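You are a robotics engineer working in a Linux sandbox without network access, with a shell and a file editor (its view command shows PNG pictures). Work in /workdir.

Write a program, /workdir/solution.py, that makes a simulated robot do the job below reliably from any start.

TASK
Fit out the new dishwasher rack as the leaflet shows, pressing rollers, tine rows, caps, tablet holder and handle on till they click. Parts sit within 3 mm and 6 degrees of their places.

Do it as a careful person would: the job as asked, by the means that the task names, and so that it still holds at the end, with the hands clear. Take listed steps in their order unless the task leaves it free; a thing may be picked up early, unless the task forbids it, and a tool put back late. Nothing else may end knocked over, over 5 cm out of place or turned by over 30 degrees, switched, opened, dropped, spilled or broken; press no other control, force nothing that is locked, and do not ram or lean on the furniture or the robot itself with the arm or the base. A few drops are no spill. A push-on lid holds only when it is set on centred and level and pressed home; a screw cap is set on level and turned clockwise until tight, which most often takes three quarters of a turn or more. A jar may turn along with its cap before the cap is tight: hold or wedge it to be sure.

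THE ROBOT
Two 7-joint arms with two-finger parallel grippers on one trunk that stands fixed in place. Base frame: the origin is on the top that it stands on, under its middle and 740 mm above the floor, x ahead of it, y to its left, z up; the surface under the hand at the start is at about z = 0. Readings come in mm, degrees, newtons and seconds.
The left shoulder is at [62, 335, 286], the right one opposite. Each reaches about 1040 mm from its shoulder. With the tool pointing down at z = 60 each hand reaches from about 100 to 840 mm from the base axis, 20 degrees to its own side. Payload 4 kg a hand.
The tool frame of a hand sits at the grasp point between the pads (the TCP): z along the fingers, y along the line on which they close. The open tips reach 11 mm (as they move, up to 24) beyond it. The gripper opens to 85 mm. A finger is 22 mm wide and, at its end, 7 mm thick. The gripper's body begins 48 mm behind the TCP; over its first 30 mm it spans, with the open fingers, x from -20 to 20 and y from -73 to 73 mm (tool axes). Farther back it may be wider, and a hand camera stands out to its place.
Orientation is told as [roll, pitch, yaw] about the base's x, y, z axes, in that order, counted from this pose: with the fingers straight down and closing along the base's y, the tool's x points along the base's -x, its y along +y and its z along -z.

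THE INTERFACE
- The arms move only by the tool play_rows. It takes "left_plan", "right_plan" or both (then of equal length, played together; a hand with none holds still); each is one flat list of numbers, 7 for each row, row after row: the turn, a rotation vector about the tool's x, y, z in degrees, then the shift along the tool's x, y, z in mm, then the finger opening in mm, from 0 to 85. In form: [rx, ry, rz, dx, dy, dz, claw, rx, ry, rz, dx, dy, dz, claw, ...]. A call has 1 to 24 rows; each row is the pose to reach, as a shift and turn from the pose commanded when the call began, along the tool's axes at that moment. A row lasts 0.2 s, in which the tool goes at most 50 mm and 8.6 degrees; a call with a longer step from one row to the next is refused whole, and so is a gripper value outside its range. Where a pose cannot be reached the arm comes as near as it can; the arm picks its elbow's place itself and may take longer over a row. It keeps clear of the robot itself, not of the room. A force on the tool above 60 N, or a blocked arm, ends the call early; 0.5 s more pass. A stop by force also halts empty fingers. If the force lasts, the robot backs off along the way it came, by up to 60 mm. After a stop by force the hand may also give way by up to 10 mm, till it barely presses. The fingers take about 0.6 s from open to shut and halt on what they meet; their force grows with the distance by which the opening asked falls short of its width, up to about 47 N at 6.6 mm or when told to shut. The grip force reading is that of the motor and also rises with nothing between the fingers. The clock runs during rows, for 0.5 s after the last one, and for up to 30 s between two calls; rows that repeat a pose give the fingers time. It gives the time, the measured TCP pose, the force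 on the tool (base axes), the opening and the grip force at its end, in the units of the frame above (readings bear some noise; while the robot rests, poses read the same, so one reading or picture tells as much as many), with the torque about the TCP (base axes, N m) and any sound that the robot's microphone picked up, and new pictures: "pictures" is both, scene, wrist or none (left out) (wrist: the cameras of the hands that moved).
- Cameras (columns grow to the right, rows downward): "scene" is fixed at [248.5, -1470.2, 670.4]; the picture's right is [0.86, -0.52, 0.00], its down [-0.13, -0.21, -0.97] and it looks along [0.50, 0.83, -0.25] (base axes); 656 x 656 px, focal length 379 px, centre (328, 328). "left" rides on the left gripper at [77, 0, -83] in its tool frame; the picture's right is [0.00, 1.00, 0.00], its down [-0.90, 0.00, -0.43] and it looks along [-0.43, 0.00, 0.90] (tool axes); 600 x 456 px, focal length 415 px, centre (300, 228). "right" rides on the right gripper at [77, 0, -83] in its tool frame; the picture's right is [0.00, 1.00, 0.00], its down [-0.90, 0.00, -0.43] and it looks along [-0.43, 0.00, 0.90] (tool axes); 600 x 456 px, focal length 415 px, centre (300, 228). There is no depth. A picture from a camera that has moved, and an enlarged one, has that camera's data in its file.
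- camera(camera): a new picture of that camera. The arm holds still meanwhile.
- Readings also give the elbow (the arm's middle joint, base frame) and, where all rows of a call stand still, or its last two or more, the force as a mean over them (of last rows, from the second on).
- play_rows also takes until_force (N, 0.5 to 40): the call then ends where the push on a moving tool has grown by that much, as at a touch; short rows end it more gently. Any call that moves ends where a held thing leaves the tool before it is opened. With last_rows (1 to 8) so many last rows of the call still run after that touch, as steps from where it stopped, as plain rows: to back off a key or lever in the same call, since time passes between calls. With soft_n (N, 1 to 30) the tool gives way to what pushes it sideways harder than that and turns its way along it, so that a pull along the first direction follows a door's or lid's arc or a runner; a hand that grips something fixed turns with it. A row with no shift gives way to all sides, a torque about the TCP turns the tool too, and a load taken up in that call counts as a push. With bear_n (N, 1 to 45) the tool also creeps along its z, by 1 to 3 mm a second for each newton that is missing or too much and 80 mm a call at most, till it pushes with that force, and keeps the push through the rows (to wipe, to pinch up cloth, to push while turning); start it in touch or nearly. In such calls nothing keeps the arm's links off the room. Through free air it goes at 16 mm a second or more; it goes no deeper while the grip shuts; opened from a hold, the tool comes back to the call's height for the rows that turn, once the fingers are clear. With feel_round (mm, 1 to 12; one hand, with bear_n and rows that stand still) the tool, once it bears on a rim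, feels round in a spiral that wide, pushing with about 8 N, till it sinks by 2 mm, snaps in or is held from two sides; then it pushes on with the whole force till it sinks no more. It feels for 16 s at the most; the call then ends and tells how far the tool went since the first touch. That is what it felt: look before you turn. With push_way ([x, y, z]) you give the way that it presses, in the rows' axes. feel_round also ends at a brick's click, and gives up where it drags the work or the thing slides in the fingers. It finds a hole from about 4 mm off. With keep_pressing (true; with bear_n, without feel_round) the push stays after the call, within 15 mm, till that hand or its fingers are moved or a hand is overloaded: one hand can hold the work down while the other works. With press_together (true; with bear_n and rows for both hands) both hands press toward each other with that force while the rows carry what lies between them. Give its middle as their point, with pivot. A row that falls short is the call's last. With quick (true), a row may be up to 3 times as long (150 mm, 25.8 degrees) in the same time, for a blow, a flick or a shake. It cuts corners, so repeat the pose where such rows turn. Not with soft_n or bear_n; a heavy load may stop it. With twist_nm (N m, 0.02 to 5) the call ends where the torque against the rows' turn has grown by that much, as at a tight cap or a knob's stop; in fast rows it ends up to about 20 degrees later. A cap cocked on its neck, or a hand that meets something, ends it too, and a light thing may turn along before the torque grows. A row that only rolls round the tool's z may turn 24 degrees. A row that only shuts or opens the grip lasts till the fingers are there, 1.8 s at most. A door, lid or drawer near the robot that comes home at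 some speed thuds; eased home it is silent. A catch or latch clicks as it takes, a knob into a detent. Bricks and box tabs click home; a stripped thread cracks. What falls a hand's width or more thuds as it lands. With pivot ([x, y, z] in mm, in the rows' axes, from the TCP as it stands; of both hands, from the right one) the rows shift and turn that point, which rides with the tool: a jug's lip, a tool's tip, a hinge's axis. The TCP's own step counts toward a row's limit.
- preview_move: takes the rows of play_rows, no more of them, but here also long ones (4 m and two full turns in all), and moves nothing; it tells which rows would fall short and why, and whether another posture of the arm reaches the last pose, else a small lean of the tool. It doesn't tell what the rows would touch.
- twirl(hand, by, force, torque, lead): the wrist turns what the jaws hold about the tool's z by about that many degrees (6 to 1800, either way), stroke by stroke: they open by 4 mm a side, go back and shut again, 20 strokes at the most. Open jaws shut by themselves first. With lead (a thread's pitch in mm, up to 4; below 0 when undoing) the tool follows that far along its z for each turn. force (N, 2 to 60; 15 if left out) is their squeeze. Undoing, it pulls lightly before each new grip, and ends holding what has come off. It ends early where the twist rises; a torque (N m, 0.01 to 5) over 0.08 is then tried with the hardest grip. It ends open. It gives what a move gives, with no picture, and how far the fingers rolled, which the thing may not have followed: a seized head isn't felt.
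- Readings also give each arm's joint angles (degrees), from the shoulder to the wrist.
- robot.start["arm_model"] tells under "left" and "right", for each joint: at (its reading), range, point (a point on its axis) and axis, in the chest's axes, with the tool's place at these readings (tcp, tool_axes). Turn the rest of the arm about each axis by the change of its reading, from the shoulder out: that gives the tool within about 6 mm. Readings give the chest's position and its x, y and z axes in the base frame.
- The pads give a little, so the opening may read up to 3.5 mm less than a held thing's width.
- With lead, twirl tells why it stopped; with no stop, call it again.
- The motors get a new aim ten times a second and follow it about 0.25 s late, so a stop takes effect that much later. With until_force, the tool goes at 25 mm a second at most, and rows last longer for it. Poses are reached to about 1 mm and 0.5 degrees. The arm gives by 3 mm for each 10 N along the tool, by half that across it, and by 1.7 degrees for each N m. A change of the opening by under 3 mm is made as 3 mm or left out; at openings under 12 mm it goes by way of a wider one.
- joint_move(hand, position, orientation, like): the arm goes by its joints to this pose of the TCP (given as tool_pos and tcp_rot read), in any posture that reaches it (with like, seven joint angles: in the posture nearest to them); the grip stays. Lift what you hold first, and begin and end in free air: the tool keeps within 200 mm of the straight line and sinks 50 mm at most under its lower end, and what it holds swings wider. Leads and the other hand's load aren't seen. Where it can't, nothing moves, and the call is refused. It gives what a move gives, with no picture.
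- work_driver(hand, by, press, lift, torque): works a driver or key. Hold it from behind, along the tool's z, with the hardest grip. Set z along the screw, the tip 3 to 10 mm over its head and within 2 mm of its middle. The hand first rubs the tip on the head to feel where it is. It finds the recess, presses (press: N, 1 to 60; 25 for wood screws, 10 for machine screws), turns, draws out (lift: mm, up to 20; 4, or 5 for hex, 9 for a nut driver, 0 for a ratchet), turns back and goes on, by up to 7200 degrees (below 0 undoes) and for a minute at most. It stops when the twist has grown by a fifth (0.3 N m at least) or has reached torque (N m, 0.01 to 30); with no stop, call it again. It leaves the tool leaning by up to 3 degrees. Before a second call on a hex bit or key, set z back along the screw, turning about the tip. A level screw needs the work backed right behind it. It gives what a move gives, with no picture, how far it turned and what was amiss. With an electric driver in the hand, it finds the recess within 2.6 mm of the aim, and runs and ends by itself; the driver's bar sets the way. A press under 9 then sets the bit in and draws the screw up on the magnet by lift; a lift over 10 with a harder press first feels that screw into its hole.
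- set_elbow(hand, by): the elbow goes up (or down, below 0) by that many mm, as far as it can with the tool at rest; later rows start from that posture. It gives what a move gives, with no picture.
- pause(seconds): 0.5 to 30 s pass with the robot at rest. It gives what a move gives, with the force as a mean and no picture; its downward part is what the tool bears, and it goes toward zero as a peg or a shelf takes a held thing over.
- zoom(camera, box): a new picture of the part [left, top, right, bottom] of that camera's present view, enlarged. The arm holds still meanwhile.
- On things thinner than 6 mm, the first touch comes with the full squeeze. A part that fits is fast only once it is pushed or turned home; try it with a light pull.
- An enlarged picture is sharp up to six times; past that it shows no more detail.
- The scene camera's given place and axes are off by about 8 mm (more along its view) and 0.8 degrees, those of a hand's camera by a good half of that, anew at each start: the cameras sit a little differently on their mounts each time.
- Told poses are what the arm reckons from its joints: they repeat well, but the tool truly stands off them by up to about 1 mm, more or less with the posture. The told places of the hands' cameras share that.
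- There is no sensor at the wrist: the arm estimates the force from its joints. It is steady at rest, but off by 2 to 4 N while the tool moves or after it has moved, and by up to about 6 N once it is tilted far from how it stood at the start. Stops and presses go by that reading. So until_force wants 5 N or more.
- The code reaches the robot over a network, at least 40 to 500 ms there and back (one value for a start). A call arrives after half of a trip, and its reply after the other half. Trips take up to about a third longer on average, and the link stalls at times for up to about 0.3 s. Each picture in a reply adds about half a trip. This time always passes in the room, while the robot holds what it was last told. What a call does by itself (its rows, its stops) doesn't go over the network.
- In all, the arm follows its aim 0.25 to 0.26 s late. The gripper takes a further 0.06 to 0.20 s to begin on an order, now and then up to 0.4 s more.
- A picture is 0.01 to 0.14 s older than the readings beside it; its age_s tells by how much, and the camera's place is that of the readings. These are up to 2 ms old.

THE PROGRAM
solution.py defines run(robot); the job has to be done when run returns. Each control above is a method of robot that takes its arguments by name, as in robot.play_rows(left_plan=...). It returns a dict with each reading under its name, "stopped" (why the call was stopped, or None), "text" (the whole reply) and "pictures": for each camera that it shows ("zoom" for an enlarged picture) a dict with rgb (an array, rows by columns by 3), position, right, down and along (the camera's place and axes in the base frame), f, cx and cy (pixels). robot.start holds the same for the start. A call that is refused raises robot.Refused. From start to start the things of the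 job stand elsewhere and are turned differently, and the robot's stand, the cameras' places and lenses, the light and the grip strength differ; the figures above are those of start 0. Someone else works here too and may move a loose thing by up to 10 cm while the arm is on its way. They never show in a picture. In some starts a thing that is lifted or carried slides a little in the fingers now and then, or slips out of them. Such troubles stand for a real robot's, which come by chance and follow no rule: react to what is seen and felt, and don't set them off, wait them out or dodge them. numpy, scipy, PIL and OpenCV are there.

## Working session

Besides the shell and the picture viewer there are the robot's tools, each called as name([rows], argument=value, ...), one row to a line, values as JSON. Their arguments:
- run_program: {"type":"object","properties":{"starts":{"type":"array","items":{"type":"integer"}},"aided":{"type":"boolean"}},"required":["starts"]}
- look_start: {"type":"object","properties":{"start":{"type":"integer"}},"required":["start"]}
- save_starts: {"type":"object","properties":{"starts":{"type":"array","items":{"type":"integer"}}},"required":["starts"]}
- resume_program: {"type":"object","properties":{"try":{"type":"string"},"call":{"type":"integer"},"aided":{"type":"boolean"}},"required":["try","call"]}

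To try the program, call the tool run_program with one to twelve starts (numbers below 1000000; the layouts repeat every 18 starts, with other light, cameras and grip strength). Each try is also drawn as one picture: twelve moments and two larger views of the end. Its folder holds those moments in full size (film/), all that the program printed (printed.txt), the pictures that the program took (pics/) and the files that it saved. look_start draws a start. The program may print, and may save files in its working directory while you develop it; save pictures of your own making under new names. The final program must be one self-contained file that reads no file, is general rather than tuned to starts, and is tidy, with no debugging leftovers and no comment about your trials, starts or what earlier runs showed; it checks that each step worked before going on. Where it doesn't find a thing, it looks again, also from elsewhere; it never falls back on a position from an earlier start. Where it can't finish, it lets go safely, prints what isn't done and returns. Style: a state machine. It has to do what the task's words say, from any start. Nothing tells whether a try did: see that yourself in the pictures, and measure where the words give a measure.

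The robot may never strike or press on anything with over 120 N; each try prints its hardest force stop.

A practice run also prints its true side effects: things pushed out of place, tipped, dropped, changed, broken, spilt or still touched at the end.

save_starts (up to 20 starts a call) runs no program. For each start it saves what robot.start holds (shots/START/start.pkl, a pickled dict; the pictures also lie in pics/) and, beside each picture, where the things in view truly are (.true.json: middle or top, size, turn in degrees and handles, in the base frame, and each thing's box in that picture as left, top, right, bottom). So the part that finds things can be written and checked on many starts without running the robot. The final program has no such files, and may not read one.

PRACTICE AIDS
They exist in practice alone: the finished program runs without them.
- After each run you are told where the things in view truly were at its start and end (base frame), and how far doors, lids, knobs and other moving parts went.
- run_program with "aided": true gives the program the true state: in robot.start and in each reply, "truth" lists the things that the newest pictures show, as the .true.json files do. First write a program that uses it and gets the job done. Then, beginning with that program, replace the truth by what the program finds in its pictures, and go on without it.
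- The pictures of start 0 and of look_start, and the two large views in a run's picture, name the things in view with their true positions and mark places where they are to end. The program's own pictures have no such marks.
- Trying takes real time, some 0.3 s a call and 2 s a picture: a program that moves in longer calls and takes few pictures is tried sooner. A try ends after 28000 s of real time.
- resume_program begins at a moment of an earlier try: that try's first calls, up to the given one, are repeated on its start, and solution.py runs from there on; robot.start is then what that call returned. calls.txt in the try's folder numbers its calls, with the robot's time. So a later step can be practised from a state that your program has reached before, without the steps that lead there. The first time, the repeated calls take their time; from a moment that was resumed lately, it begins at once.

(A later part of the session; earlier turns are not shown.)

```bash
cd /workdir; ls; wc -l src/*; cat build.sh; cat src/10_geometry.py src/20_models.py
```

```text
__pycache__
build.sh
data
dev
pics
runs
shots
solution.py
src
start0
   266 src/10_geometry.py
   205 src/20_models.py
   320 src/30_vision.py
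    72 src/35_finding.py
   142 src/38_kinds.py
   196 src/40_scene.py
   140 src/50_arm.py
   248 src/60_planning.py
   138 src/70_hand.py
   398 src/80_job.py
  2125 total
#!/bin/bash
cd /workdir
if [ "$1" = final ]; then cat src/*.py > solution.py; else cat src/*.py dev/debug.py > solution.py; [ -n "$1" ] && echo "$1" >> solution.py; fi
python3 -m py_compile solution.py && wc -l solution.py
"""Fits out a dishwasher rack with the left arm, as a state machine.

The hand camera finds the rack and the parts by matching their outlines to models of them. A grasp
planner turns each part upright, sets it on its pegs and presses it home, in the leaflet's order.
Lengths are in mm, angles in degrees, forces in N; a pose is a 4 x 4 matrix.
"""
import copy
import functools
import itertools
import math

import cv2
import numpy as np
from scipy.ndimage import maximum_filter1d
from scipy.spatial.transform import Rotation

X, Y, Z = np.eye(3)


# ---------------------------------------------------------------- geometry

def unit(v):
    v = np.asarray(v, float)
    return v / np.maximum(np.linalg.norm(v, axis=-1, keepdims=True), 1e-9)


def norm(v):
    return float(np.linalg.norm(v))


def turn(axis, degrees=None):
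    """The rotation about an axis; without an angle, the axis is a rotation vector in radians."""
    v = np.asarray(axis, float) if degrees is None else unit(axis) * math.radians(degrees)
    return cv2.Rodrigues(v)[0]


def turn_vector(rotation):
    return Rotation.from_matrix(rotation).as_rotvec()


def angle_between(a, b):
    return math.degrees(math.acos(np.clip(unit(a) @ unit(b), -1, 1)))


def turn_onto(a, b):
    """The shortest rotation that takes direction a to direction b."""
    axis = np.cross(a, b)
    if norm(axis) < 1e-6:
        axis = frame_along(a)[:, 0]
    return turn(axis, angle_between(a, b))


def frame_along(axis):
    z = unit(axis)
    x = unit(np.cross(Y if abs(z[1]) < 0.9 else Z, z))
    return np.column_stack([x, np.cross(z, x), z])


def pose(position=(0, 0, 0), rotation=None):
    m = np.eye(4)
    m[:3, 3] = position
    if rotation is not None:
        m[:3, :3] = rotation
    return m


def inverse(m):
    return pose(-m[:3, :3].T @ m[:3, 3], m[:3, :3].T)


def apply(m, points):
    return np.asarray(points, float) @ m[:3, :3].T + m[:3, 3]


def placed(poses, points):
    """The points as each of many poses puts them."""
    return points @ poses[:, :3, :3].transpose(0, 2, 1).astype(np.float32) + poses[:, None, :3, 3].astype(np.float32)


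def shifted(m, by):
    return pose(by) @ m


def nudged(m, step):
    """A pose after a shift and a turn about its own origin, both along the outer frame's axes."""
    return pose(m[:3, 3] + step[:3], turn(step[3:]) @ m[:3, :3])


def difference(a, b):
    """The step that takes pose b to pose a."""
    return np.r_[a[:3, 3] - b[:3, 3], turn_vector(a[:3, :3] @ b[:3, :3].T)]


def apart(a, b):
    """The distance and the angle between two poses."""
    step = difference(a, b)
    return norm(step[:3]), math.degrees(norm(step[3:]))


def heading(v):
    return math.degrees(math.atan2(v[1], v[0]))


def spaced(low, high, spacing, least=1):
    n = max(least, round((high - low) / spacing))
    return low + (np.arange(n) + 0.5) * (high - low) / n


class Shape:
    """A rigid thing made of boxes and turned pieces, with points along each edge that a camera may see."""

    def __init__(self, colour, spacing=2.0):
        self.colour, self.spacing = colour, spacing
        self.solids, self.steps, self.edges, self.marks, self.dots = [], [], [], [], []

    def add_solid(self, is_round, centre, axes, half):
        self.solids.append((is_round, centre, axes, half))
        self.steps.append(1.5 * self.spacing)

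    def add_edge(self, points, tangent, face_a, face_b, radius=0.0, side=0.0):
        rows = np.zeros((len(points), 15))
        rows[:, 0:3], rows[:, 3:6], rows[:, 6:9], rows[:, 9:12] = points, tangent, face_a, face_b
        rows[:, 12:] = radius, side, len(self.solids) - 1
        self.edges.append(rows)

    def box(self, centre, size, bevel=0.0, axes=np.eye(3), corner=None):
        """A box; its edges are rounded by bevel, those along its z by corner."""
        centre, half = np.asarray(centre, float), np.asarray(size, float) / 2
        corner = bevel if corner is None else corner
        self.add_solid(False, centre, axes, half)
        for k in range(3):
            i, j = (k + 1) % 3, (k + 2) % 3
            radius, inset = (corner, bevel) if k == 2 else (bevel, corner)
            along = spaced(inset - half[k], half[k] - inset, self.spacing)
            for si, sj in itertools.product((-1, 1), repeat=2):
                a, b = si * axes[:, i], sj * axes[:, j]
                middle = centre + a * (half[i] - radius) + b * (half[j] - radius)
                self.add_edge(middle + along[:, None] * axes[:, k], axes[:, k], a, b, radius)

    def circle(self, centre, axis, radius, face_a=(0, 1), face_b=(0, 1)):
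        """A round edge; its faces' normals are given by their radial and axial parts."""
        axes = frame_along(axis)
        a = spaced(0, 2 * math.pi, self.spacing / radius, 12)
        out = np.outer(np.cos(a), axes[:, 0]) + np.outer(np.sin(a), axes[:, 1])
        faces = [f[0] * out + f[1] * axes[:, 2] for f in (face_a, face_b)]
        self.add_edge(np.asarray(centre) + radius * out, np.cross(axes[:, 2], out), *faces)

    def rod(self, start, end, radius):
        start, end = np.asarray(start, float), np.asarray(end, float)
        length, axis = norm(end - start), unit(end - start)
        self.add_solid(True, (start + end) / 2, frame_along(axis), np.array([radius, radius, length / 2]))
        self.flanks(start, axis, 0, length, radius)

    def flanks(self, start, axis, low, high, radius):
        points = start + spaced(low, high, self.spacing, 3)[:, None] * axis
        for side in (-1, 1):
            self.add_edge(points, axis, 0, 0, radius, side)

    def post(self, foot, radius, height, chamfer=0.0, axis=Z, foot_chamfer=0.0):
        """A cylinder, with a chamfer at its head and at its foot."""
        foot = np.asarray(foot, float)
        self.add_solid(True, foot + axis * height / 2, frame_along(axis), np.array([radius, radius, height / 2]))
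        self.flanks(foot, axis, foot_chamfer, height - chamfer, radius)
        for end, way, cut in ((foot, -axis, foot_chamfer), (foot + axis * height, axis, chamfer)):
            if cut:
                self.circle(end - way * cut, way, radius, (1, 0), (0.7071, 0.7071))
                self.circle(end, way, radius - cut, (0.7071, 0.7071), (0, 1))
            else:
                self.circle(end, way, radius, (1, 0), (0, 1))

    def mark(self, centre, normal, radius, is_hole):
        """A patch that tells one end of the thing from the other: a hole looks uneven, a closed face does not."""
        self.marks.append((np.asarray(centre, float), np.asarray(normal, float), radius, is_hole))

    def dot(self, centre, normal, radius):
        """A bright disc on a dark face."""
        self.dots.append(len(self.solids))
        self.add_solid(True, np.asarray(centre, float), frame_along(normal), np.array([radius, radius, 0.2]))
        self.circle(centre, normal, radius, (0.01, 1), (0.01, -1))

    def finish(self, blocks=None):
        """Ends the building; blocks is a shape that stands for this one as an obstacle."""
        table = np.vstack(self.edges)
        self.point, self.tangent, self.face_a, self.face_b = (table[:, k:k + 3] for k in (0, 3, 6, 9))
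        self.radius, self.side, self.piece = table[:, 12], table[:, 13], table[:, 14].astype(int)
        self.round, self.centre, self.axes, self.half = (np.array(v) for v in zip(*self.solids))
        self.skin = np.vstack([self.surface(k) for k in range(len(self.solids))])
        self.corners = np.array([self.hull(k) for k in range(len(self.solids))])
        self.blocks = self.corners if blocks is None else blocks.finish().corners
        self.middle, self.size = (self.skin.min(0) + self.skin.max(0)) / 2, np.ptp(self.skin, axis=0)
        self.reach = np.linalg.norm(self.skin - self.middle, axis=1).max()
        return self

    def hull(self, k):
        """Thirty-two points that span one piece."""
        a = spaced(0, 2 * math.pi, math.pi / 8)
        ring = np.column_stack([np.cos(a), np.sin(a)])
        ring = ring if self.round[k] else np.sign(ring)
        points = np.vstack([np.column_stack([ring, np.full(16, z)]) for z in (-1, 1)])
        return (points * self.half[k]) @ self.axes[k].T + self.centre[k]

    def surface(self, k):
        """Points all over one piece."""
        half, step = self.half[k], self.steps[k]
        ticks = [np.linspace(-h, h, max(2, round(2 * h / step) + 1)) for h in half]
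        if self.round[k]:
            a = spaced(0, 2 * math.pi, step / half[0], 6)
            ring = np.column_stack([np.cos(a), np.sin(a), 0 * a]) * half[0]
            points = [ring + z * Z for z in ticks[2]]
            points += [ring * r / half[0] + z * Z for r in np.arange(half[0] - step, 0, -step) for z in ticks[2][[0, -1]]]
            points = np.vstack(points)
        else:
            points = np.stack(np.meshgrid(*ticks), -1).reshape(-1, 3)
            points = points[(np.abs(points) > half - 1e-6).any(1)]
        return points @ self.axes[k].T + self.centre[k]

    def distance(self, points):
        """How far points lie outside the shape; below zero inside."""
        local = np.abs((points[None] - self.centre[:, None]) @ self.axes)
        local[self.round, :, 0] = np.hypot(local[self.round, :, 0], local[self.round, :, 1])
        local[self.round, :, 1] = -1e3
        over = local - self.half[:, None]
        return (np.linalg.norm(np.maximum(over, 0), axis=2) + np.minimum(over.max(2), 0)).min(0)

    def room(self, points, most):
        """The distances of an array of points, as far as they are less than most."""
        near = (np.abs(points - self.middle) < self.size / 2 + most).all(-1)
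        room = np.full(near.shape, float(most))
        room[near] = np.minimum(self.distance(points[near]), most)
        return room

    def entries(self, eye, points, shrink=0.0):
        """Where the rays from the eye enter each piece, with 1 at the points and infinity for a miss."""
        o = ((eye - self.centre)[:, None] @ self.axes).astype(np.float32)
        d = (points - eye).astype(np.float32)[None] @ self.axes.astype(np.float32)
        d[np.abs(d) < 1e-6] = 1e-6
        half = (self.half[:, None] - shrink).astype(np.float32)
        middle, wide = -o / d, np.abs(half / d)
        near, far = middle - wide, middle + wide
        if self.round.any():
            ro, rd = o[self.round], d[self.round]
            a = rd[..., 0] ** 2 + rd[..., 1] ** 2
            middle = -(ro[..., 0] * rd[..., 0] + ro[..., 1] * rd[..., 1]) / a
            miss = (ro[..., 0] + middle * rd[..., 0]) ** 2 + (ro[..., 1] + middle * rd[..., 1]) ** 2
            wide = (half[self.round][..., 0] ** 2 - miss) / a
            wide = np.sign(wide) * np.sqrt(np.abs(wide))
            near[self.round, :, 0], far[self.round, :, 0] = middle - wide, middle + wide
        near = np.maximum(np.maximum(near[..., 0], near[..., 1]), near[..., 2])
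        far = np.minimum(np.minimum(far[..., 0], far[..., 1]), far[..., 2])
        return np.where((near < far) & (far > 0), near, np.inf)

    def edge_points(self, eye, which=slice(None)):
        """The edge points as seen from the eye: places, outward directions, on a silhouette, on a crease."""
        point, tangent, radius = self.point[which], self.tangent[which], self.radius[which]
        face_a, face_b, side = self.face_a[which], self.face_b[which], self.side[which]
        ray = eye - point
        across = ray - (ray * tangent).sum(1)[:, None] * tangent
        sine = np.minimum(radius / np.maximum(np.linalg.norm(across, axis=1), 1e-6), 1)[:, None]
        across = unit(across)
        out, between = np.cross(tangent, across), unit(face_a + face_b)
        out *= np.where(side != 0, side, np.where((out * between).sum(1) < 0, -1, 1))[:, None]
        sees_a, sees_b = (ray * face_a).sum(1) > radius, (ray * face_b).sum(1) > radius
        silhouette = (sees_a != sees_b) | (side != 0)
        crease = sees_a & sees_b & (radius < 1.3)
        offset = np.where(silhouette[:, None], np.sqrt(1 - sine ** 2) * out + sine * across, between)
        return point + radius[:, None] * offset, out, silhouette, crease


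# ---------------------------------------------------------------- what the things look like

ROLLER_PEGS = [(x, y, 10) for x in (-152, 152) for y in (-66, 66)]
ROW_PLACES = [(-45, y, 10) for y in (-66, -22, 22, 66)]
PRONG_TOPS = [(-122 + 34 * k, 104, 88) for k in range(6)]
CUP_PEG, POCKET, HANDLE_PLACE = (92, -62, 10), (92, 36, 10), (0, -105, 52)
TRAY_SIZE, TRAY_FLOOR, TRAY_RIM, TRAY_WALL = np.array([248.0, 308.0]), 4.0, 12.7, 4.0
LEAFLET_SIZE, LEAFLET_LEAN = (410.0, 294.0), 26.0
BENCH_AXES = turn(Z, 45)
BENCH_LOW, BENCH_HIGH, BACK_WALL = np.array([0.0, -350.0]), np.array([1300.0, 330.0]), 430.0


def rack_shape():
    s = Shape("grey", 4.0)
    for x in (-107, 17):
        s.box((x, 0, 4.9), (13.7, 208, 9.8))
        for _, y, z in ROW_PLACES:
            s.post((x, y, z), 4, 9, 1)
    for x, y, z in ROLLER_PEGS:
        inner, outer = (126, 160) if x > 0 else (-113.8, -160)
        s.box(((inner + outer) / 2, y, 5), (abs(outer - inner), 14, 10))
        s.post((x, y, z), 4, 10, 1)
    s.box((93, 0, 5), (66, 208, 10))
    s.post(CUP_PEG, 5, 8, 1)
    s.box((0, -105, 48), (90, 14, 8))
    for side in (-1, 1):
        s.box((POCKET[0] + side * 30.85, POCKET[1], 14), (3.2, 108.4, 8))
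        s.box((POCKET[0], POCKET[1] + side * 52.6, 14), (58.5, 3.2, 8))
        s.post(np.add(HANDLE_PLACE, side * 34 * X), 4, 9, 1)
        s.rod((-126, side * 104, 48), (126, side * 104, 48), 2.1)
        s.rod((side * 132, -98, 48), (side * 132, 98, 48), 2.1)
    for x, y, z in PRONG_TOPS:
        s.post((x, y, 48), 3, z - 48, 0.8)
    for y in (-88, -44, 0, 44, 88):
        s.rod((-122, y, 5.6), (60, y, 5.6), 1.7)
    for x in (-77.6, -44.6, -11.6, 45.2):
        s.rod((x, -96, 5.6), (x, 96, 5.6), 1.7)
    blocks = copy.deepcopy(s)
    for side in (-1, 1):
        blocks.box((0, side * 101, 25), (266, 10, 50))
        blocks.box((side * 128.5, 0, 25), (11, 210, 50))
    return s.finish(blocks)


def tray_shape():
    s = Shape("green", 8.0)
    s.box((0, 0, TRAY_RIM / 2), (*TRAY_SIZE, TRAY_RIM), 2.5, corner=11)
    blocks = Shape("green", 40.0)
    blocks.box((0, 0, TRAY_FLOOR / 2), (*TRAY_SIZE, TRAY_FLOOR))
    for side in (-1, 1):
        x, y = side * (TRAY_SIZE - TRAY_WALL) / 2
        blocks.box((x, 0, TRAY_RIM / 2), (TRAY_WALL, TRAY_SIZE[1], TRAY_RIM))
        blocks.box((0, y, TRAY_RIM / 2), (TRAY_SIZE[0], TRAY_WALL, TRAY_RIM))
    return s.finish(blocks)


def leaflet_shape():
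    """The board, which leans back from its foot along the x axis, toward y."""
    s = Shape("white", 12.0)
    axes = turn(X, -LEAFLET_LEAN)
    s.box(axes @ (0, 1.5, LEAFLET_SIZE[1] / 2), (LEAFLET_SIZE[0], 3, LEAFLET_SIZE[1]), axes=axes)
    blocks = Shape("white", 60.0)
    for _, y, z in spaced(0, LEAFLET_SIZE[1] + 10, 15)[:, None] * axes[:, 2]:
        blocks.box((0, y + 52, z / 2), (LEAFLET_SIZE[0] + 10, 120, z))
    return s.finish(blocks)


def robot_feet_shape():
    s = Shape("white", 12.0)
    s.post((60, 330, 0), 50, 340)
    s.post((60, -330, 0), 50, 340)
    s.post((0, 0, 0), 70, 170)
    return s.finish()


def roller_shape():
    s = Shape("black", 1.5)
    s.post((0, 0, 7), 8.5, 26, 2)
    for side in (-1, 1):
        s.post((-7, side * 22, 12), 12, 14, 0.8, X, 0.8)
        s.box((0, side * 10, 13.5), (7, 6, 9))
        for face in (-X, X):
            s.dot(7.4 * face + (0, side * 22, 12), face, 4.3)
    return s.finish()


def row_shape():
    s = Shape("white", 2.0)
    s.box((0, 0, 6.5), (112, 14, 13), 0.8)
    s.box((0, 0, 23.25), (26, 12, 24.5), 1.2)
    for side in (-1, 1):
        s.post((side * 62, 0, 0), 8.5, 15, 2)
        for x, z in ((26, 13), (44, 13), (62, 14.9)):
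            s.post((side * x, 0, z), 2.25, 52 - z, 0.7)
    return s.finish()


def cap_shape():
    s = Shape("red", 1.5)
    s.post((0, 0, 0), 7, 19, 2)
    s.mark((0, 0, 0), -Z, 3.9, True)
    s.mark((0, 0, 19), Z, 3.9, False)
    return s.finish()


def cup_shape():
    s = Shape("orange", 2.0)
    s.post((0, 0, 0), 19, 27.7)
    s.circle((0, 0, 27.7), Z, 15.6)
    for out in (X, Y, -X, -Y):
        s.mark(14.5 * out + 27.7 * Z, Z, 3.2, True)
        s.mark(14.5 * out, -Z, 3.2, False)
    return s.finish()


def basket_shape():
    s = Shape("blue", 3.0)
    s.box((0, 0, 31), (56, 100, 62), 0.8, corner=4)
    s.mark((0, 0, 62), Z, 26.5, True)
    s.mark((0, 0, 0), -Z, 26.5, False)
    return s.finish()


def divider_shape():
    s = Shape("yellow", 3.0)
    s.box((0, 0, 27.5), (3, 91, 55), 0.5)
    s.box((0, 0, 27.5), (47, 3, 55), 0.5)
    s.post((0, 0, 53), 8, 29, 2)
    return s.finish()


def handle_shape():
    s = Shape("teal", 2.0)
    s.box((0, 0, 10), (56, 14, 20), 1.2)
    for side in (-1, 1):
        s.post((side * 34, 0, 0), 8.5, 22, 2)
        s.mark((side * 34, 0, 0), -Z, 5.0, True)
        s.mark((side * 34, 0, 22), Z, 5.0, False)
    return s.finish()


OPEN, PAD_WIDTH, PAD_LENGTH, PAD_THICKNESS = 85.0, 22.0, 37.5, 7.3


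def finger_tip(gap):
    """How far the fingers reach beyond the TCP: they swing forward as they close."""
    return math.sqrt(57.5 ** 2 - (gap / 2 - 5.6) ** 2) - 34.0


@functools.cache
def finger_shape(gap):
    """The fingers in the tool frame: the pads first, then what backs them, then their links."""
    s = Shape("black", 2.0)
    tip, inside = finger_tip(gap), gap / 2

    def link(side, start, end, width, thickness):
        start, end = np.array([0, side * start[0], start[1]]), np.array([0, side * end[0], end[1]])
        along = unit(end - start)
        s.box((start + end) / 2, (width, thickness, norm(end - start)), axes=np.column_stack([X, np.cross(along, X), along]))

    for side in (-1, 1):
        s.box((0, side * (inside + PAD_THICKNESS / 2), tip - PAD_LENGTH / 2), (PAD_WIDTH, PAD_THICKNESS, PAD_LENGTH))
    for side in (-1, 1):
        link(side, (inside + 5.5, tip - 7.5), (inside + 11, tip - 13.5), 14, 5)
        link(side, (inside + 9.5, tip - 12), (inside + 9.5, tip - 40), 15, 7)
    s.spacing = 7.0
    for side in (-1, 1):
        link(side, (inside + 3, tip - 46), (inside + 31, tip - 47), 28, 15)
        link(side, (inside + 24, tip - 45), (59, -78 - 0.15 * gap), 28, 14)
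        link(side, (inside + 8, tip - 41), (13, -82), 38, 12)
    return s.finish()


@functools.cache
def finger_points(gap):
    """Points on the fingers that stand for them in a test for room, the tips first, and the slack round each."""
    shape = finger_shape(gap)
    slack = np.where(np.arange(len(shape.skin)) < sum(len(shape.surface(k)) for k in range(6)), 0.0, 1.5)
    order = [k for k in np.argsort(-shape.skin[:, 2]) if shape.skin[k, 2] > -85]
    return shape.skin[order].astype(np.float32), slack[order].astype(np.float32)


def finger_corners(gap, pieces=None):
    return finger_shape(gap).corners[:pieces, ::4].reshape(-1, 3).astype(np.float32)


def palm_shape():
    """The rest of the hand: the gripper's body, the camera on its stalk, the block opposite, and the wrist."""
    s = Shape("black", 9.0)
    s.box((0, 0, -76), (42, 56, 56))
    s.box((0, 0, -87), (42, 130, 36))
    s.box((82.5, 0, -94.5), (26, 26, 26), axes=turn(Y, -25.5))
    s.rod((75, 0, -102), (36, 0, -120), 6)
    s.box((-41, 0, -100), (26, 34, 36))
    s.spacing = 13.0
    s.box((55, 0, -148), (46, 60, 24))
    s.rod((0, 0, -98), (0, 0, -150), 39)
    s.rod((0, 0, -150), (0, 0, -330), 47)
    return s.finish()


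RACK, TRAY, LEAFLET, ROBOT_FEET = rack_shape(), tray_shape(), leaflet_shape(), robot_feet_shape()
PALM_POINTS = palm_shape().skin.astype(np.float32)
```

```bash
cd /workdir; cat src/38_kinds.py src/50_arm.py
```

```text
# ---------------------------------------------------------------- the parts

UPRIGHT, UPSIDE_DOWN = np.eye(3), turn(X, 180)
Y_UP, X_UP = turn(X, 90), turn(Y, -90)
LEAST_PLAY = 2.0


class Hold:
    """A way to take a part: the line on which the pads close, the width there, and the patch that they can touch.

    The patch is a box round the middle; a side of zero makes it a line, as on a cylinder.
    """

    def __init__(self, axis, width, middle, patch, cost=0.0):
        self.axis, self.width, self.middle, self.cost = unit(axis), width, np.array(middle, float), cost
        ticks = [spaced(-size / 2, size / 2, 1.0) for size in patch]
        self.patch = self.middle + np.stack(np.meshgrid(*ticks), -1).reshape(-1, 3)
        self.is_line = np.count_nonzero(patch) == 1
        self.gap, self.shut = int(min(round(width + 2 * LEAST_PLAY), OPEN)), round(width - 2)

    def grips(self, shape):
        """The tool's poses, in the part's frame, that hold it well, and their costs."""
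        across = frame_along(self.axis)[:, 0]
        far = np.linalg.norm(self.patch - self.middle, axis=1).max()
        tip, step = finger_tip(self.shut), max(1.5, far / 8)
        tools = []
        for angle in np.arange(0, 360, 7.5):
            z = turn(self.axis, angle) @ across
            axes = np.column_stack([np.cross(self.axis, z), self.axis, z])
            tools += [pose(self.middle + axes @ (aside, 0, depth - tip), axes)
                      for depth in np.arange(16, -far, -step) for aside in (-8, -5, -2.5, 0, 2.5, 5, 8)]
        tools = np.array(tools)
        patch = (self.patch - tools[:, None, :3, 3]) @ tools[:, :3, :3]
        held = (np.abs(patch[..., 0]) < PAD_WIDTH / 2 - 0.5) & (patch[..., 2] < tip - 0.5) & (patch[..., 2] > tip - PAD_LENGTH)
        span = held.sum(1) if self.is_line else np.sqrt(held.sum(1))
        centre = (patch * held[..., None]).sum(1) / np.maximum(held.sum(1), 1)[:, None]
        middle = ((self.middle - tools[:, None, :3, 3]) @ tools[:, :3, :3])[:, 0]
        cost = (self.cost + np.interp(span, (4, 6, 12), (8, 2.1, 0)) + 0.06 * np.abs(centre[:, 0])
                + 0.04 * np.abs(middle[:, 0]) + 0.3 * np.maximum(centre[:, 2] - tip + 5, 0))
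        tools, cost = tools[span >= 4], cost[span >= 4]
        points = np.vstack([finger_points(self.gap)[0], PALM_POINTS])
        points = points[points[:, 2] > -55]
        inner = (np.abs(points[:, 1]) < self.gap / 2 + 0.1) & (points[:, 2] > finger_tip(self.gap) - PAD_LENGTH - 0.1)
        room = np.zeros((len(tools), 2))
        for k in range(0, len(tools), 100):
            distance = shape.room(placed(tools[k:k + 100], points), 2.0)
            room[k:k + 100] = np.column_stack([distance[:, inner].min(1), distance[:, ~inner].min(1)])
        fits = (room[:, 0] > (self.gap - self.width) / 2 - 0.4) & (room[:, 1] > -0.1)
        tools, cost = tools[fits], (cost + 0.6 * (2 - room[:, 1]))[fits]
        return np.vstack([tools, tools @ pose(rotation=turn(Z, 180))]), np.tile(cost, 2)


class Kind:
    """A kind of part: its shape, the ways in which it rests and is held, and its seats on the rack or on its host.

    Its rests are listed by how many quarter turns they are from upright. Its seat begins to guide it
    at the height lead above home, and topples tells how unlikely it is to be found upside down.
    One that clicks has a crown: the height at which the fingertips can press on it, and their gap for that.
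    """

    def __init__(self, name, shape, rests, holds, seats, lead, crown=None, is_round=False, topples=0.15, host=None):
        self.name, self.shape, self.holds, self.host = name, shape, holds, host
        self.lead, self.crown, self.is_round, self.topples = lead, crown, is_round, topples
        self.rests = [pose((0, 0, -(shape.skin @ r[2]).min()), r) for r in rests]
        self.seats = [pose(seat) for seat in seats]
        self.spins = np.array([pose(rotation=turn(Z, a)) for a in range(0, 360, 15 if is_round else 180)])
        self.area = min(silhouette(apply(rest, shape.corners)[..., :2] + 100, (200, 200)).sum() for rest in self.rests)

    def grips(self):
        """All its grips: the tool's poses, the costs, and the number of each one's hold."""
        found = [hold.grips(self.shape) for hold in self.holds]
        return (*(np.concatenate(column) for column in zip(*found)),
                np.concatenate([np.full(len(f[0]), k) for k, f in enumerate(found)]))

    def same_turn(self, a, b):
        """The angle between two of its poses, less what its symmetry allows."""
        if self.is_round:
            return angle_between(a[:3, 2], b[:3, 2])
        return min(apart(a @ spin, b)[1] for spin in self.spins)

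    def is_at(self, where, seat):
        return norm(apply(where, self.shape.middle) - apply(seat, self.shape.middle)) < 2.9 and self.same_turn(where, seat) < 5.5

    def end_for_end(self, where):
        return where @ pose(2 * self.shape.middle[2] * Z, UPSIDE_DOWN)

    def resting(self, rest, yaw, spot):
        """Its pose at rest, with its middle above a spot on a level surface."""
        where = pose(rotation=turn(Z, yaw)) @ rest
        return shifted(where, spot - apply(where, self.shape.middle) * [1, 1, 0])

    def nearest_rest(self, where):
        """The number of the rest that a pose comes nearest to, and that pose levelled to it."""
        options = []
        for number, rest in enumerate(self.rests):
            for spin in self.spins:
                up = where[:3, :3] @ spin[:3, :3] @ rest[2, :3]
                options.append((angle_between(up, Z), number, turn_onto(up, Z) @ where[:3, :3] @ spin[:3, :3]))
        _, number, rotation = min(options, key=lambda option: option[0])
        return number, pose(apply(where, self.shape.middle) - rotation @ self.shape.middle, rotation)

    def yaws(self, rest, step):
        """The turns about the vertical that look different in this way of resting."""
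        if abs(rest[2, 2]) < 0.9:
            return np.arange(0, 360, step)
        return [0] if self.is_round else np.arange(0, 180, step)


ROLLER = Kind(
    "roller clip", roller_shape(), [UPRIGHT, X_UP, UPSIDE_DOWN],
    [Hold(X, 17, (0, 0, 20), (0, 0, 22)), Hold(Y, 68, (0, 0, 12), (12, 0, 0)), Hold(Y, 17, (0, 0, 27), (0, 0, 8), 1)]
    + [Hold(turn(X, angle) @ Z, 24, (0, 22, 12), (12, 0, 0), 1) for angle in (-30, 0, 30)],
    [np.subtract(peg, 7 * Z) for peg in ROLLER_PEGS], 10, (33, 0))
ROW = Kind(
    "tine row", row_shape(), [UPRIGHT, Y_UP],
    [Hold(Y, 12, (0, 0, 25), (24, 0, 18)), Hold(X, 56.5, (0, 0, 30), (0, 0, 30), 4),
     Hold(Z, 35.5, (0, 0, 17.75), (24, 10, 0))],
    ROW_PLACES, 9, (35.5, 0))
CAP = Kind(
    "prong cap", cap_shape(), [UPRIGHT, Y_UP, UPSIDE_DOWN],
    [Hold(X, 14, (0, 0, 9), (0, 0, 16)), Hold(Z, 19, (0, 0, 9.5), (9, 9, 0))],
    [np.subtract(top, 11 * Z) for top in PRONG_TOPS], 11, (19, 0), is_round=True, topples=0.0)
CUP = Kind(
    "tablet holder", cup_shape(), [UPRIGHT, Y_UP, UPSIDE_DOWN],
    [Hold(X, 38, (0, 0, 14), (0, 0, 26)), Hold(Z, 28, (0, 0, 14), (26, 26, 0), 1)],
    [CUP_PEG], 8, (27.7, 26), is_round=True)
BASKET = Kind(
    "cutlery holder", basket_shape(), [UPRIGHT, Y_UP, X_UP],
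    [Hold(X, 56, (0, 0, 44), (0, 30, 34)), Hold(X, 56, (0, 34, 31), (0, 24, 30), 2), Hold(Z, 62, (18, 0, 31), (20, 30, 0), 2)],
    [POCKET], 8)
DIVIDER = Kind(
    "cutlery divider", divider_shape(), [UPRIGHT, X_UP @ turn(Z, 27.3), X_UP @ turn(Z, -27.3)],
    [Hold(turn(Z, angle) @ X, 16, (0, 0, 69), (0, 0, 22)) for angle in (0, 63, 90, 117)],
    [3 * Z], 59, host=BASKET)
HANDLE = Kind(
    "handle", handle_shape(), [UPRIGHT, Y_UP, UPSIDE_DOWN],
    [Hold(Y, 14, (0, 0, 10), (24, 0, 18)), Hold(X, 85, (0, 0, 10), (0, 0, 19), 3), Hold(Z, 20, (0, 0, 10), (24, 10, 0))],
    [HANDLE_PLACE], 9, (20, 0))
LEAFLET_ORDER = [ROLLER, ROW, CAP, CUP, BASKET, DIVIDER, HANDLE]


# ---------------------------------------------------------------- the arm

SHOULDER = np.array([60.0, 330.0, 285.7])
UPPER_ARM, FOREARM, HAND, REACH = 420.8, 314.4, 309.5, 726.0
LINK_RADIUS, BULGE = 49.0, 28.0
POINTING_DOWN = np.diag([-1.0, 1.0, -1.0])
FLANGE = np.diag([-1.0, -1.0, 1.0])
CLICK, TOUCH = "snap", 7.0


def tool_at(joints):
    """The left tool's pose at these joint angles."""
    upper = turn(Z, -joints[0]) @ turn(Y, joints[1])
    fore = upper @ turn(Z, joints[2]) @ turn(Y, joints[3])
    hand = fore @ turn(Z, joints[4]) @ turn(Y, joints[5]) @ turn(Z, joints[6])
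    return pose(SHOULDER + UPPER_ARM * upper[:, 2] + FOREARM * fore[:, 2] + HAND * hand[:, 2], hand @ FLANGE)


def wrist_at(tools):
    """Where the wrist is at the tool's poses, from the shoulder."""
    return tools[..., :3, 3] - HAND * tools[..., :3, 2] - SHOULDER


def within_reach(tool):
    """The pose, drawn level toward the shoulder as far as the arm needs that."""
    wrist = wrist_at(tool)
    most = math.sqrt(max(REACH ** 2 - wrist[2] ** 2, 0))
    return shifted(tool, wrist * [1, 1, 0] * min(most / max(norm(wrist[:2]), 1) - 1, 0))


def postures(tools, bodies=()):
    """For each of the tool's poses: the joint angles with the elbow up, and the arm's ease.

    That is how far the joints are from any limit, and the links from the leaflet if it is among the bodies.
    """
    wrist = wrist_at(tools)
    span, azimuth = np.linalg.norm(wrist, axis=1), np.arctan2(wrist[:, 1], wrist[:, 0])
    elbow = np.arccos(np.clip((span ** 2 - UPPER_ARM ** 2 - FOREARM ** 2) / (2 * UPPER_ARM * FOREARM), -1, 1))
    lean = (np.arctan2(np.hypot(wrist[:, 0], wrist[:, 1]), wrist[:, 2])
            - np.arctan2(FOREARM * np.sin(elbow), UPPER_ARM + FOREARM * np.cos(elbow)))
    fore = Rotation.from_euler("ZY", np.column_stack([azimuth, lean + elbow])).as_matrix()
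    hand = fore.transpose(0, 2, 1) @ tools[:, :3, :3] @ FLANGE
    sign = np.where(hand[:, 0, 2] < -0.1 * np.abs(hand[:, 1, 2]), -1, 1)
    joints = np.degrees(np.column_stack([
        -azimuth, lean, 0 * lean, elbow, np.arctan2(sign * hand[:, 1, 2], sign * hand[:, 0, 2]),
        sign * np.arccos(np.clip(hand[:, 2, 2], -1, 1)), np.arctan2(sign * hand[:, 2, 1], -sign * hand[:, 2, 0])]))
    ease = [REACH + 3 - span, (span - 262) / 2, 111 - np.abs(joints[:, 5]), 162 - np.abs(joints[:, 6]), 100 - np.abs(joints[:, 0])]
    middle = wrist - FOREARM * fore[:, :, 2]
    axis = [share * middle for share in np.geomspace(0.15, 1, 10)]
    axis += [point + BULGE * fore[:, :, 1] for point in axis]
    axis += [middle + share * (wrist - middle) + side * BULGE * fore[:, :, 1] for share in np.linspace(0, 1, 6) for side in (-1, 1)]
    for leaflet in (body for body in bodies if body.shape is LEAFLET):
        ease += [leaflet.distance(SHOULDER + point) - LINK_RADIUS for point in axis]
    return joints, np.min(ease, axis=0)


def steps_between(start, end, step):
    distance, angle = apart(end, start)
    n = max(1, math.ceil(max(distance / step, angle / min(8.0, step / 3))))
    return [nudged(start, difference(end, start) * (k + 1) / n) for k in range(n)]


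class Arm:
    """An arm's readings and moves. Each move is reckoned from where the tool is measured to be."""

    def __init__(self, robot, side):
        self.robot, self.side, self.gap, self.heard = robot, side, OPEN, ""
        self.read(robot.start)
        self.idle = self.force

    def read(self, reply):
        angles = Rotation.from_euler("xyz", reply[self.side + "_tcp_rot"], degrees=True)
        self.tool = pose(reply[self.side + "_tool_pos"], angles.as_matrix() @ POINTING_DOWN)
        self.force = np.array(reply[self.side + "_wrist_force"], float)
        self.joints = np.array(reply[self.side + "_joint angles"], float)
        self.width, self.squeeze = reply[self.side + "_finger_gap"], reply[self.side + "_grip_force"]
        self.stopped = reply.get("stopped")
        self.heard += str(reply.get("heard") or "")

    def play(self, poses, **options):
        back, rows = inverse(self.tool), []
        for step in (back @ p for p in poses):
            rows += [*np.degrees(turn_vector(step[:3, :3])), *step[:3, 3], self.gap]
        self.read(self.robot.play_rows(**{self.side + "_plan": [float(v) for v in rows]}, **options))

    def move(self, *targets, step=45.0, **options):
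        """Goes through the targets in straight lines, and tells whether it came to the last."""
        while True:
            rows = [(k, p) for k, target in enumerate(targets)
                    for p in steps_between(targets[k - 1] if k else self.tool, target, step)]
            rows.append(rows[-1])
            self.play([p for _, p in rows[:24]], **options)
            distance, angle = apart(self.tool, rows[:24][-1][1])
            if self.stopped or distance > 8 or angle > 3:
                return False
            if len(rows) <= 25:
                return True
            targets = targets[rows[24][0]:]

    def lift_elbow(self):
        """Turns the elbow back to the top if it has drifted aside, the sooner the lower it is."""
        for _ in range(2):
            if abs(self.joints[2]) > np.interp(self.joints[1], (40, 65), (45, 10)):
                self.read(self.robot.set_elbow(hand=self.side, by=300.0))

    def settle(self, target):
        """Takes out what a move has left of the way to the target; so short a move tends to overshoot."""
        for _ in range(2):
            if max(apart(self.tool, target)) > 0.4:
                self.move(nudged(self.tool, 0.55 * difference(target, self.tool)), step=10.0)

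    def shift(self, by, **options):
        return self.move(shifted(self.tool, by), **options)

    def grip(self, gap):
        self.gap = float(np.clip(gap, 0, OPEN))
        self.play([self.tool])

    def feel(self):
        """Bears down lightly and feels round till what the hand holds sinks in."""
        self.play([self.tool] * 2, bear_n=12.0, feel_round=4.0, push_way=(-self.tool[2, :3]).tolist())

    def touch(self, depth, step=1.5):
        """Goes straight down by this much at most, till the hand or its load touches."""
        self.idle = self.force
        self.shift(-depth * Z, step=step, until_force=TOUCH)

    def press(self, most, lowest):
        """After a touch, presses harder step by step and yields sideways, till a click or a limit; then lets up."""
        give = 0.15 * (Z + self.tool[2, 2] * self.tool[:3, 2])
        for _ in range(14):
            load = self.force - self.idle
            if CLICK not in self.heard and load[2] < most and self.tool[2, 3] > lowest:
                self.shift(0.1 * load * [1, 1, 0] - np.clip(most + 1 - load[2], 3, 9) * give)
        for _ in range(2):
            load = self.force - self.idle
            if load[2] > 6:
                self.shift(0.1 * load * [1, 1, 0] + 1.2 * (load[2] - 2) * give)
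```

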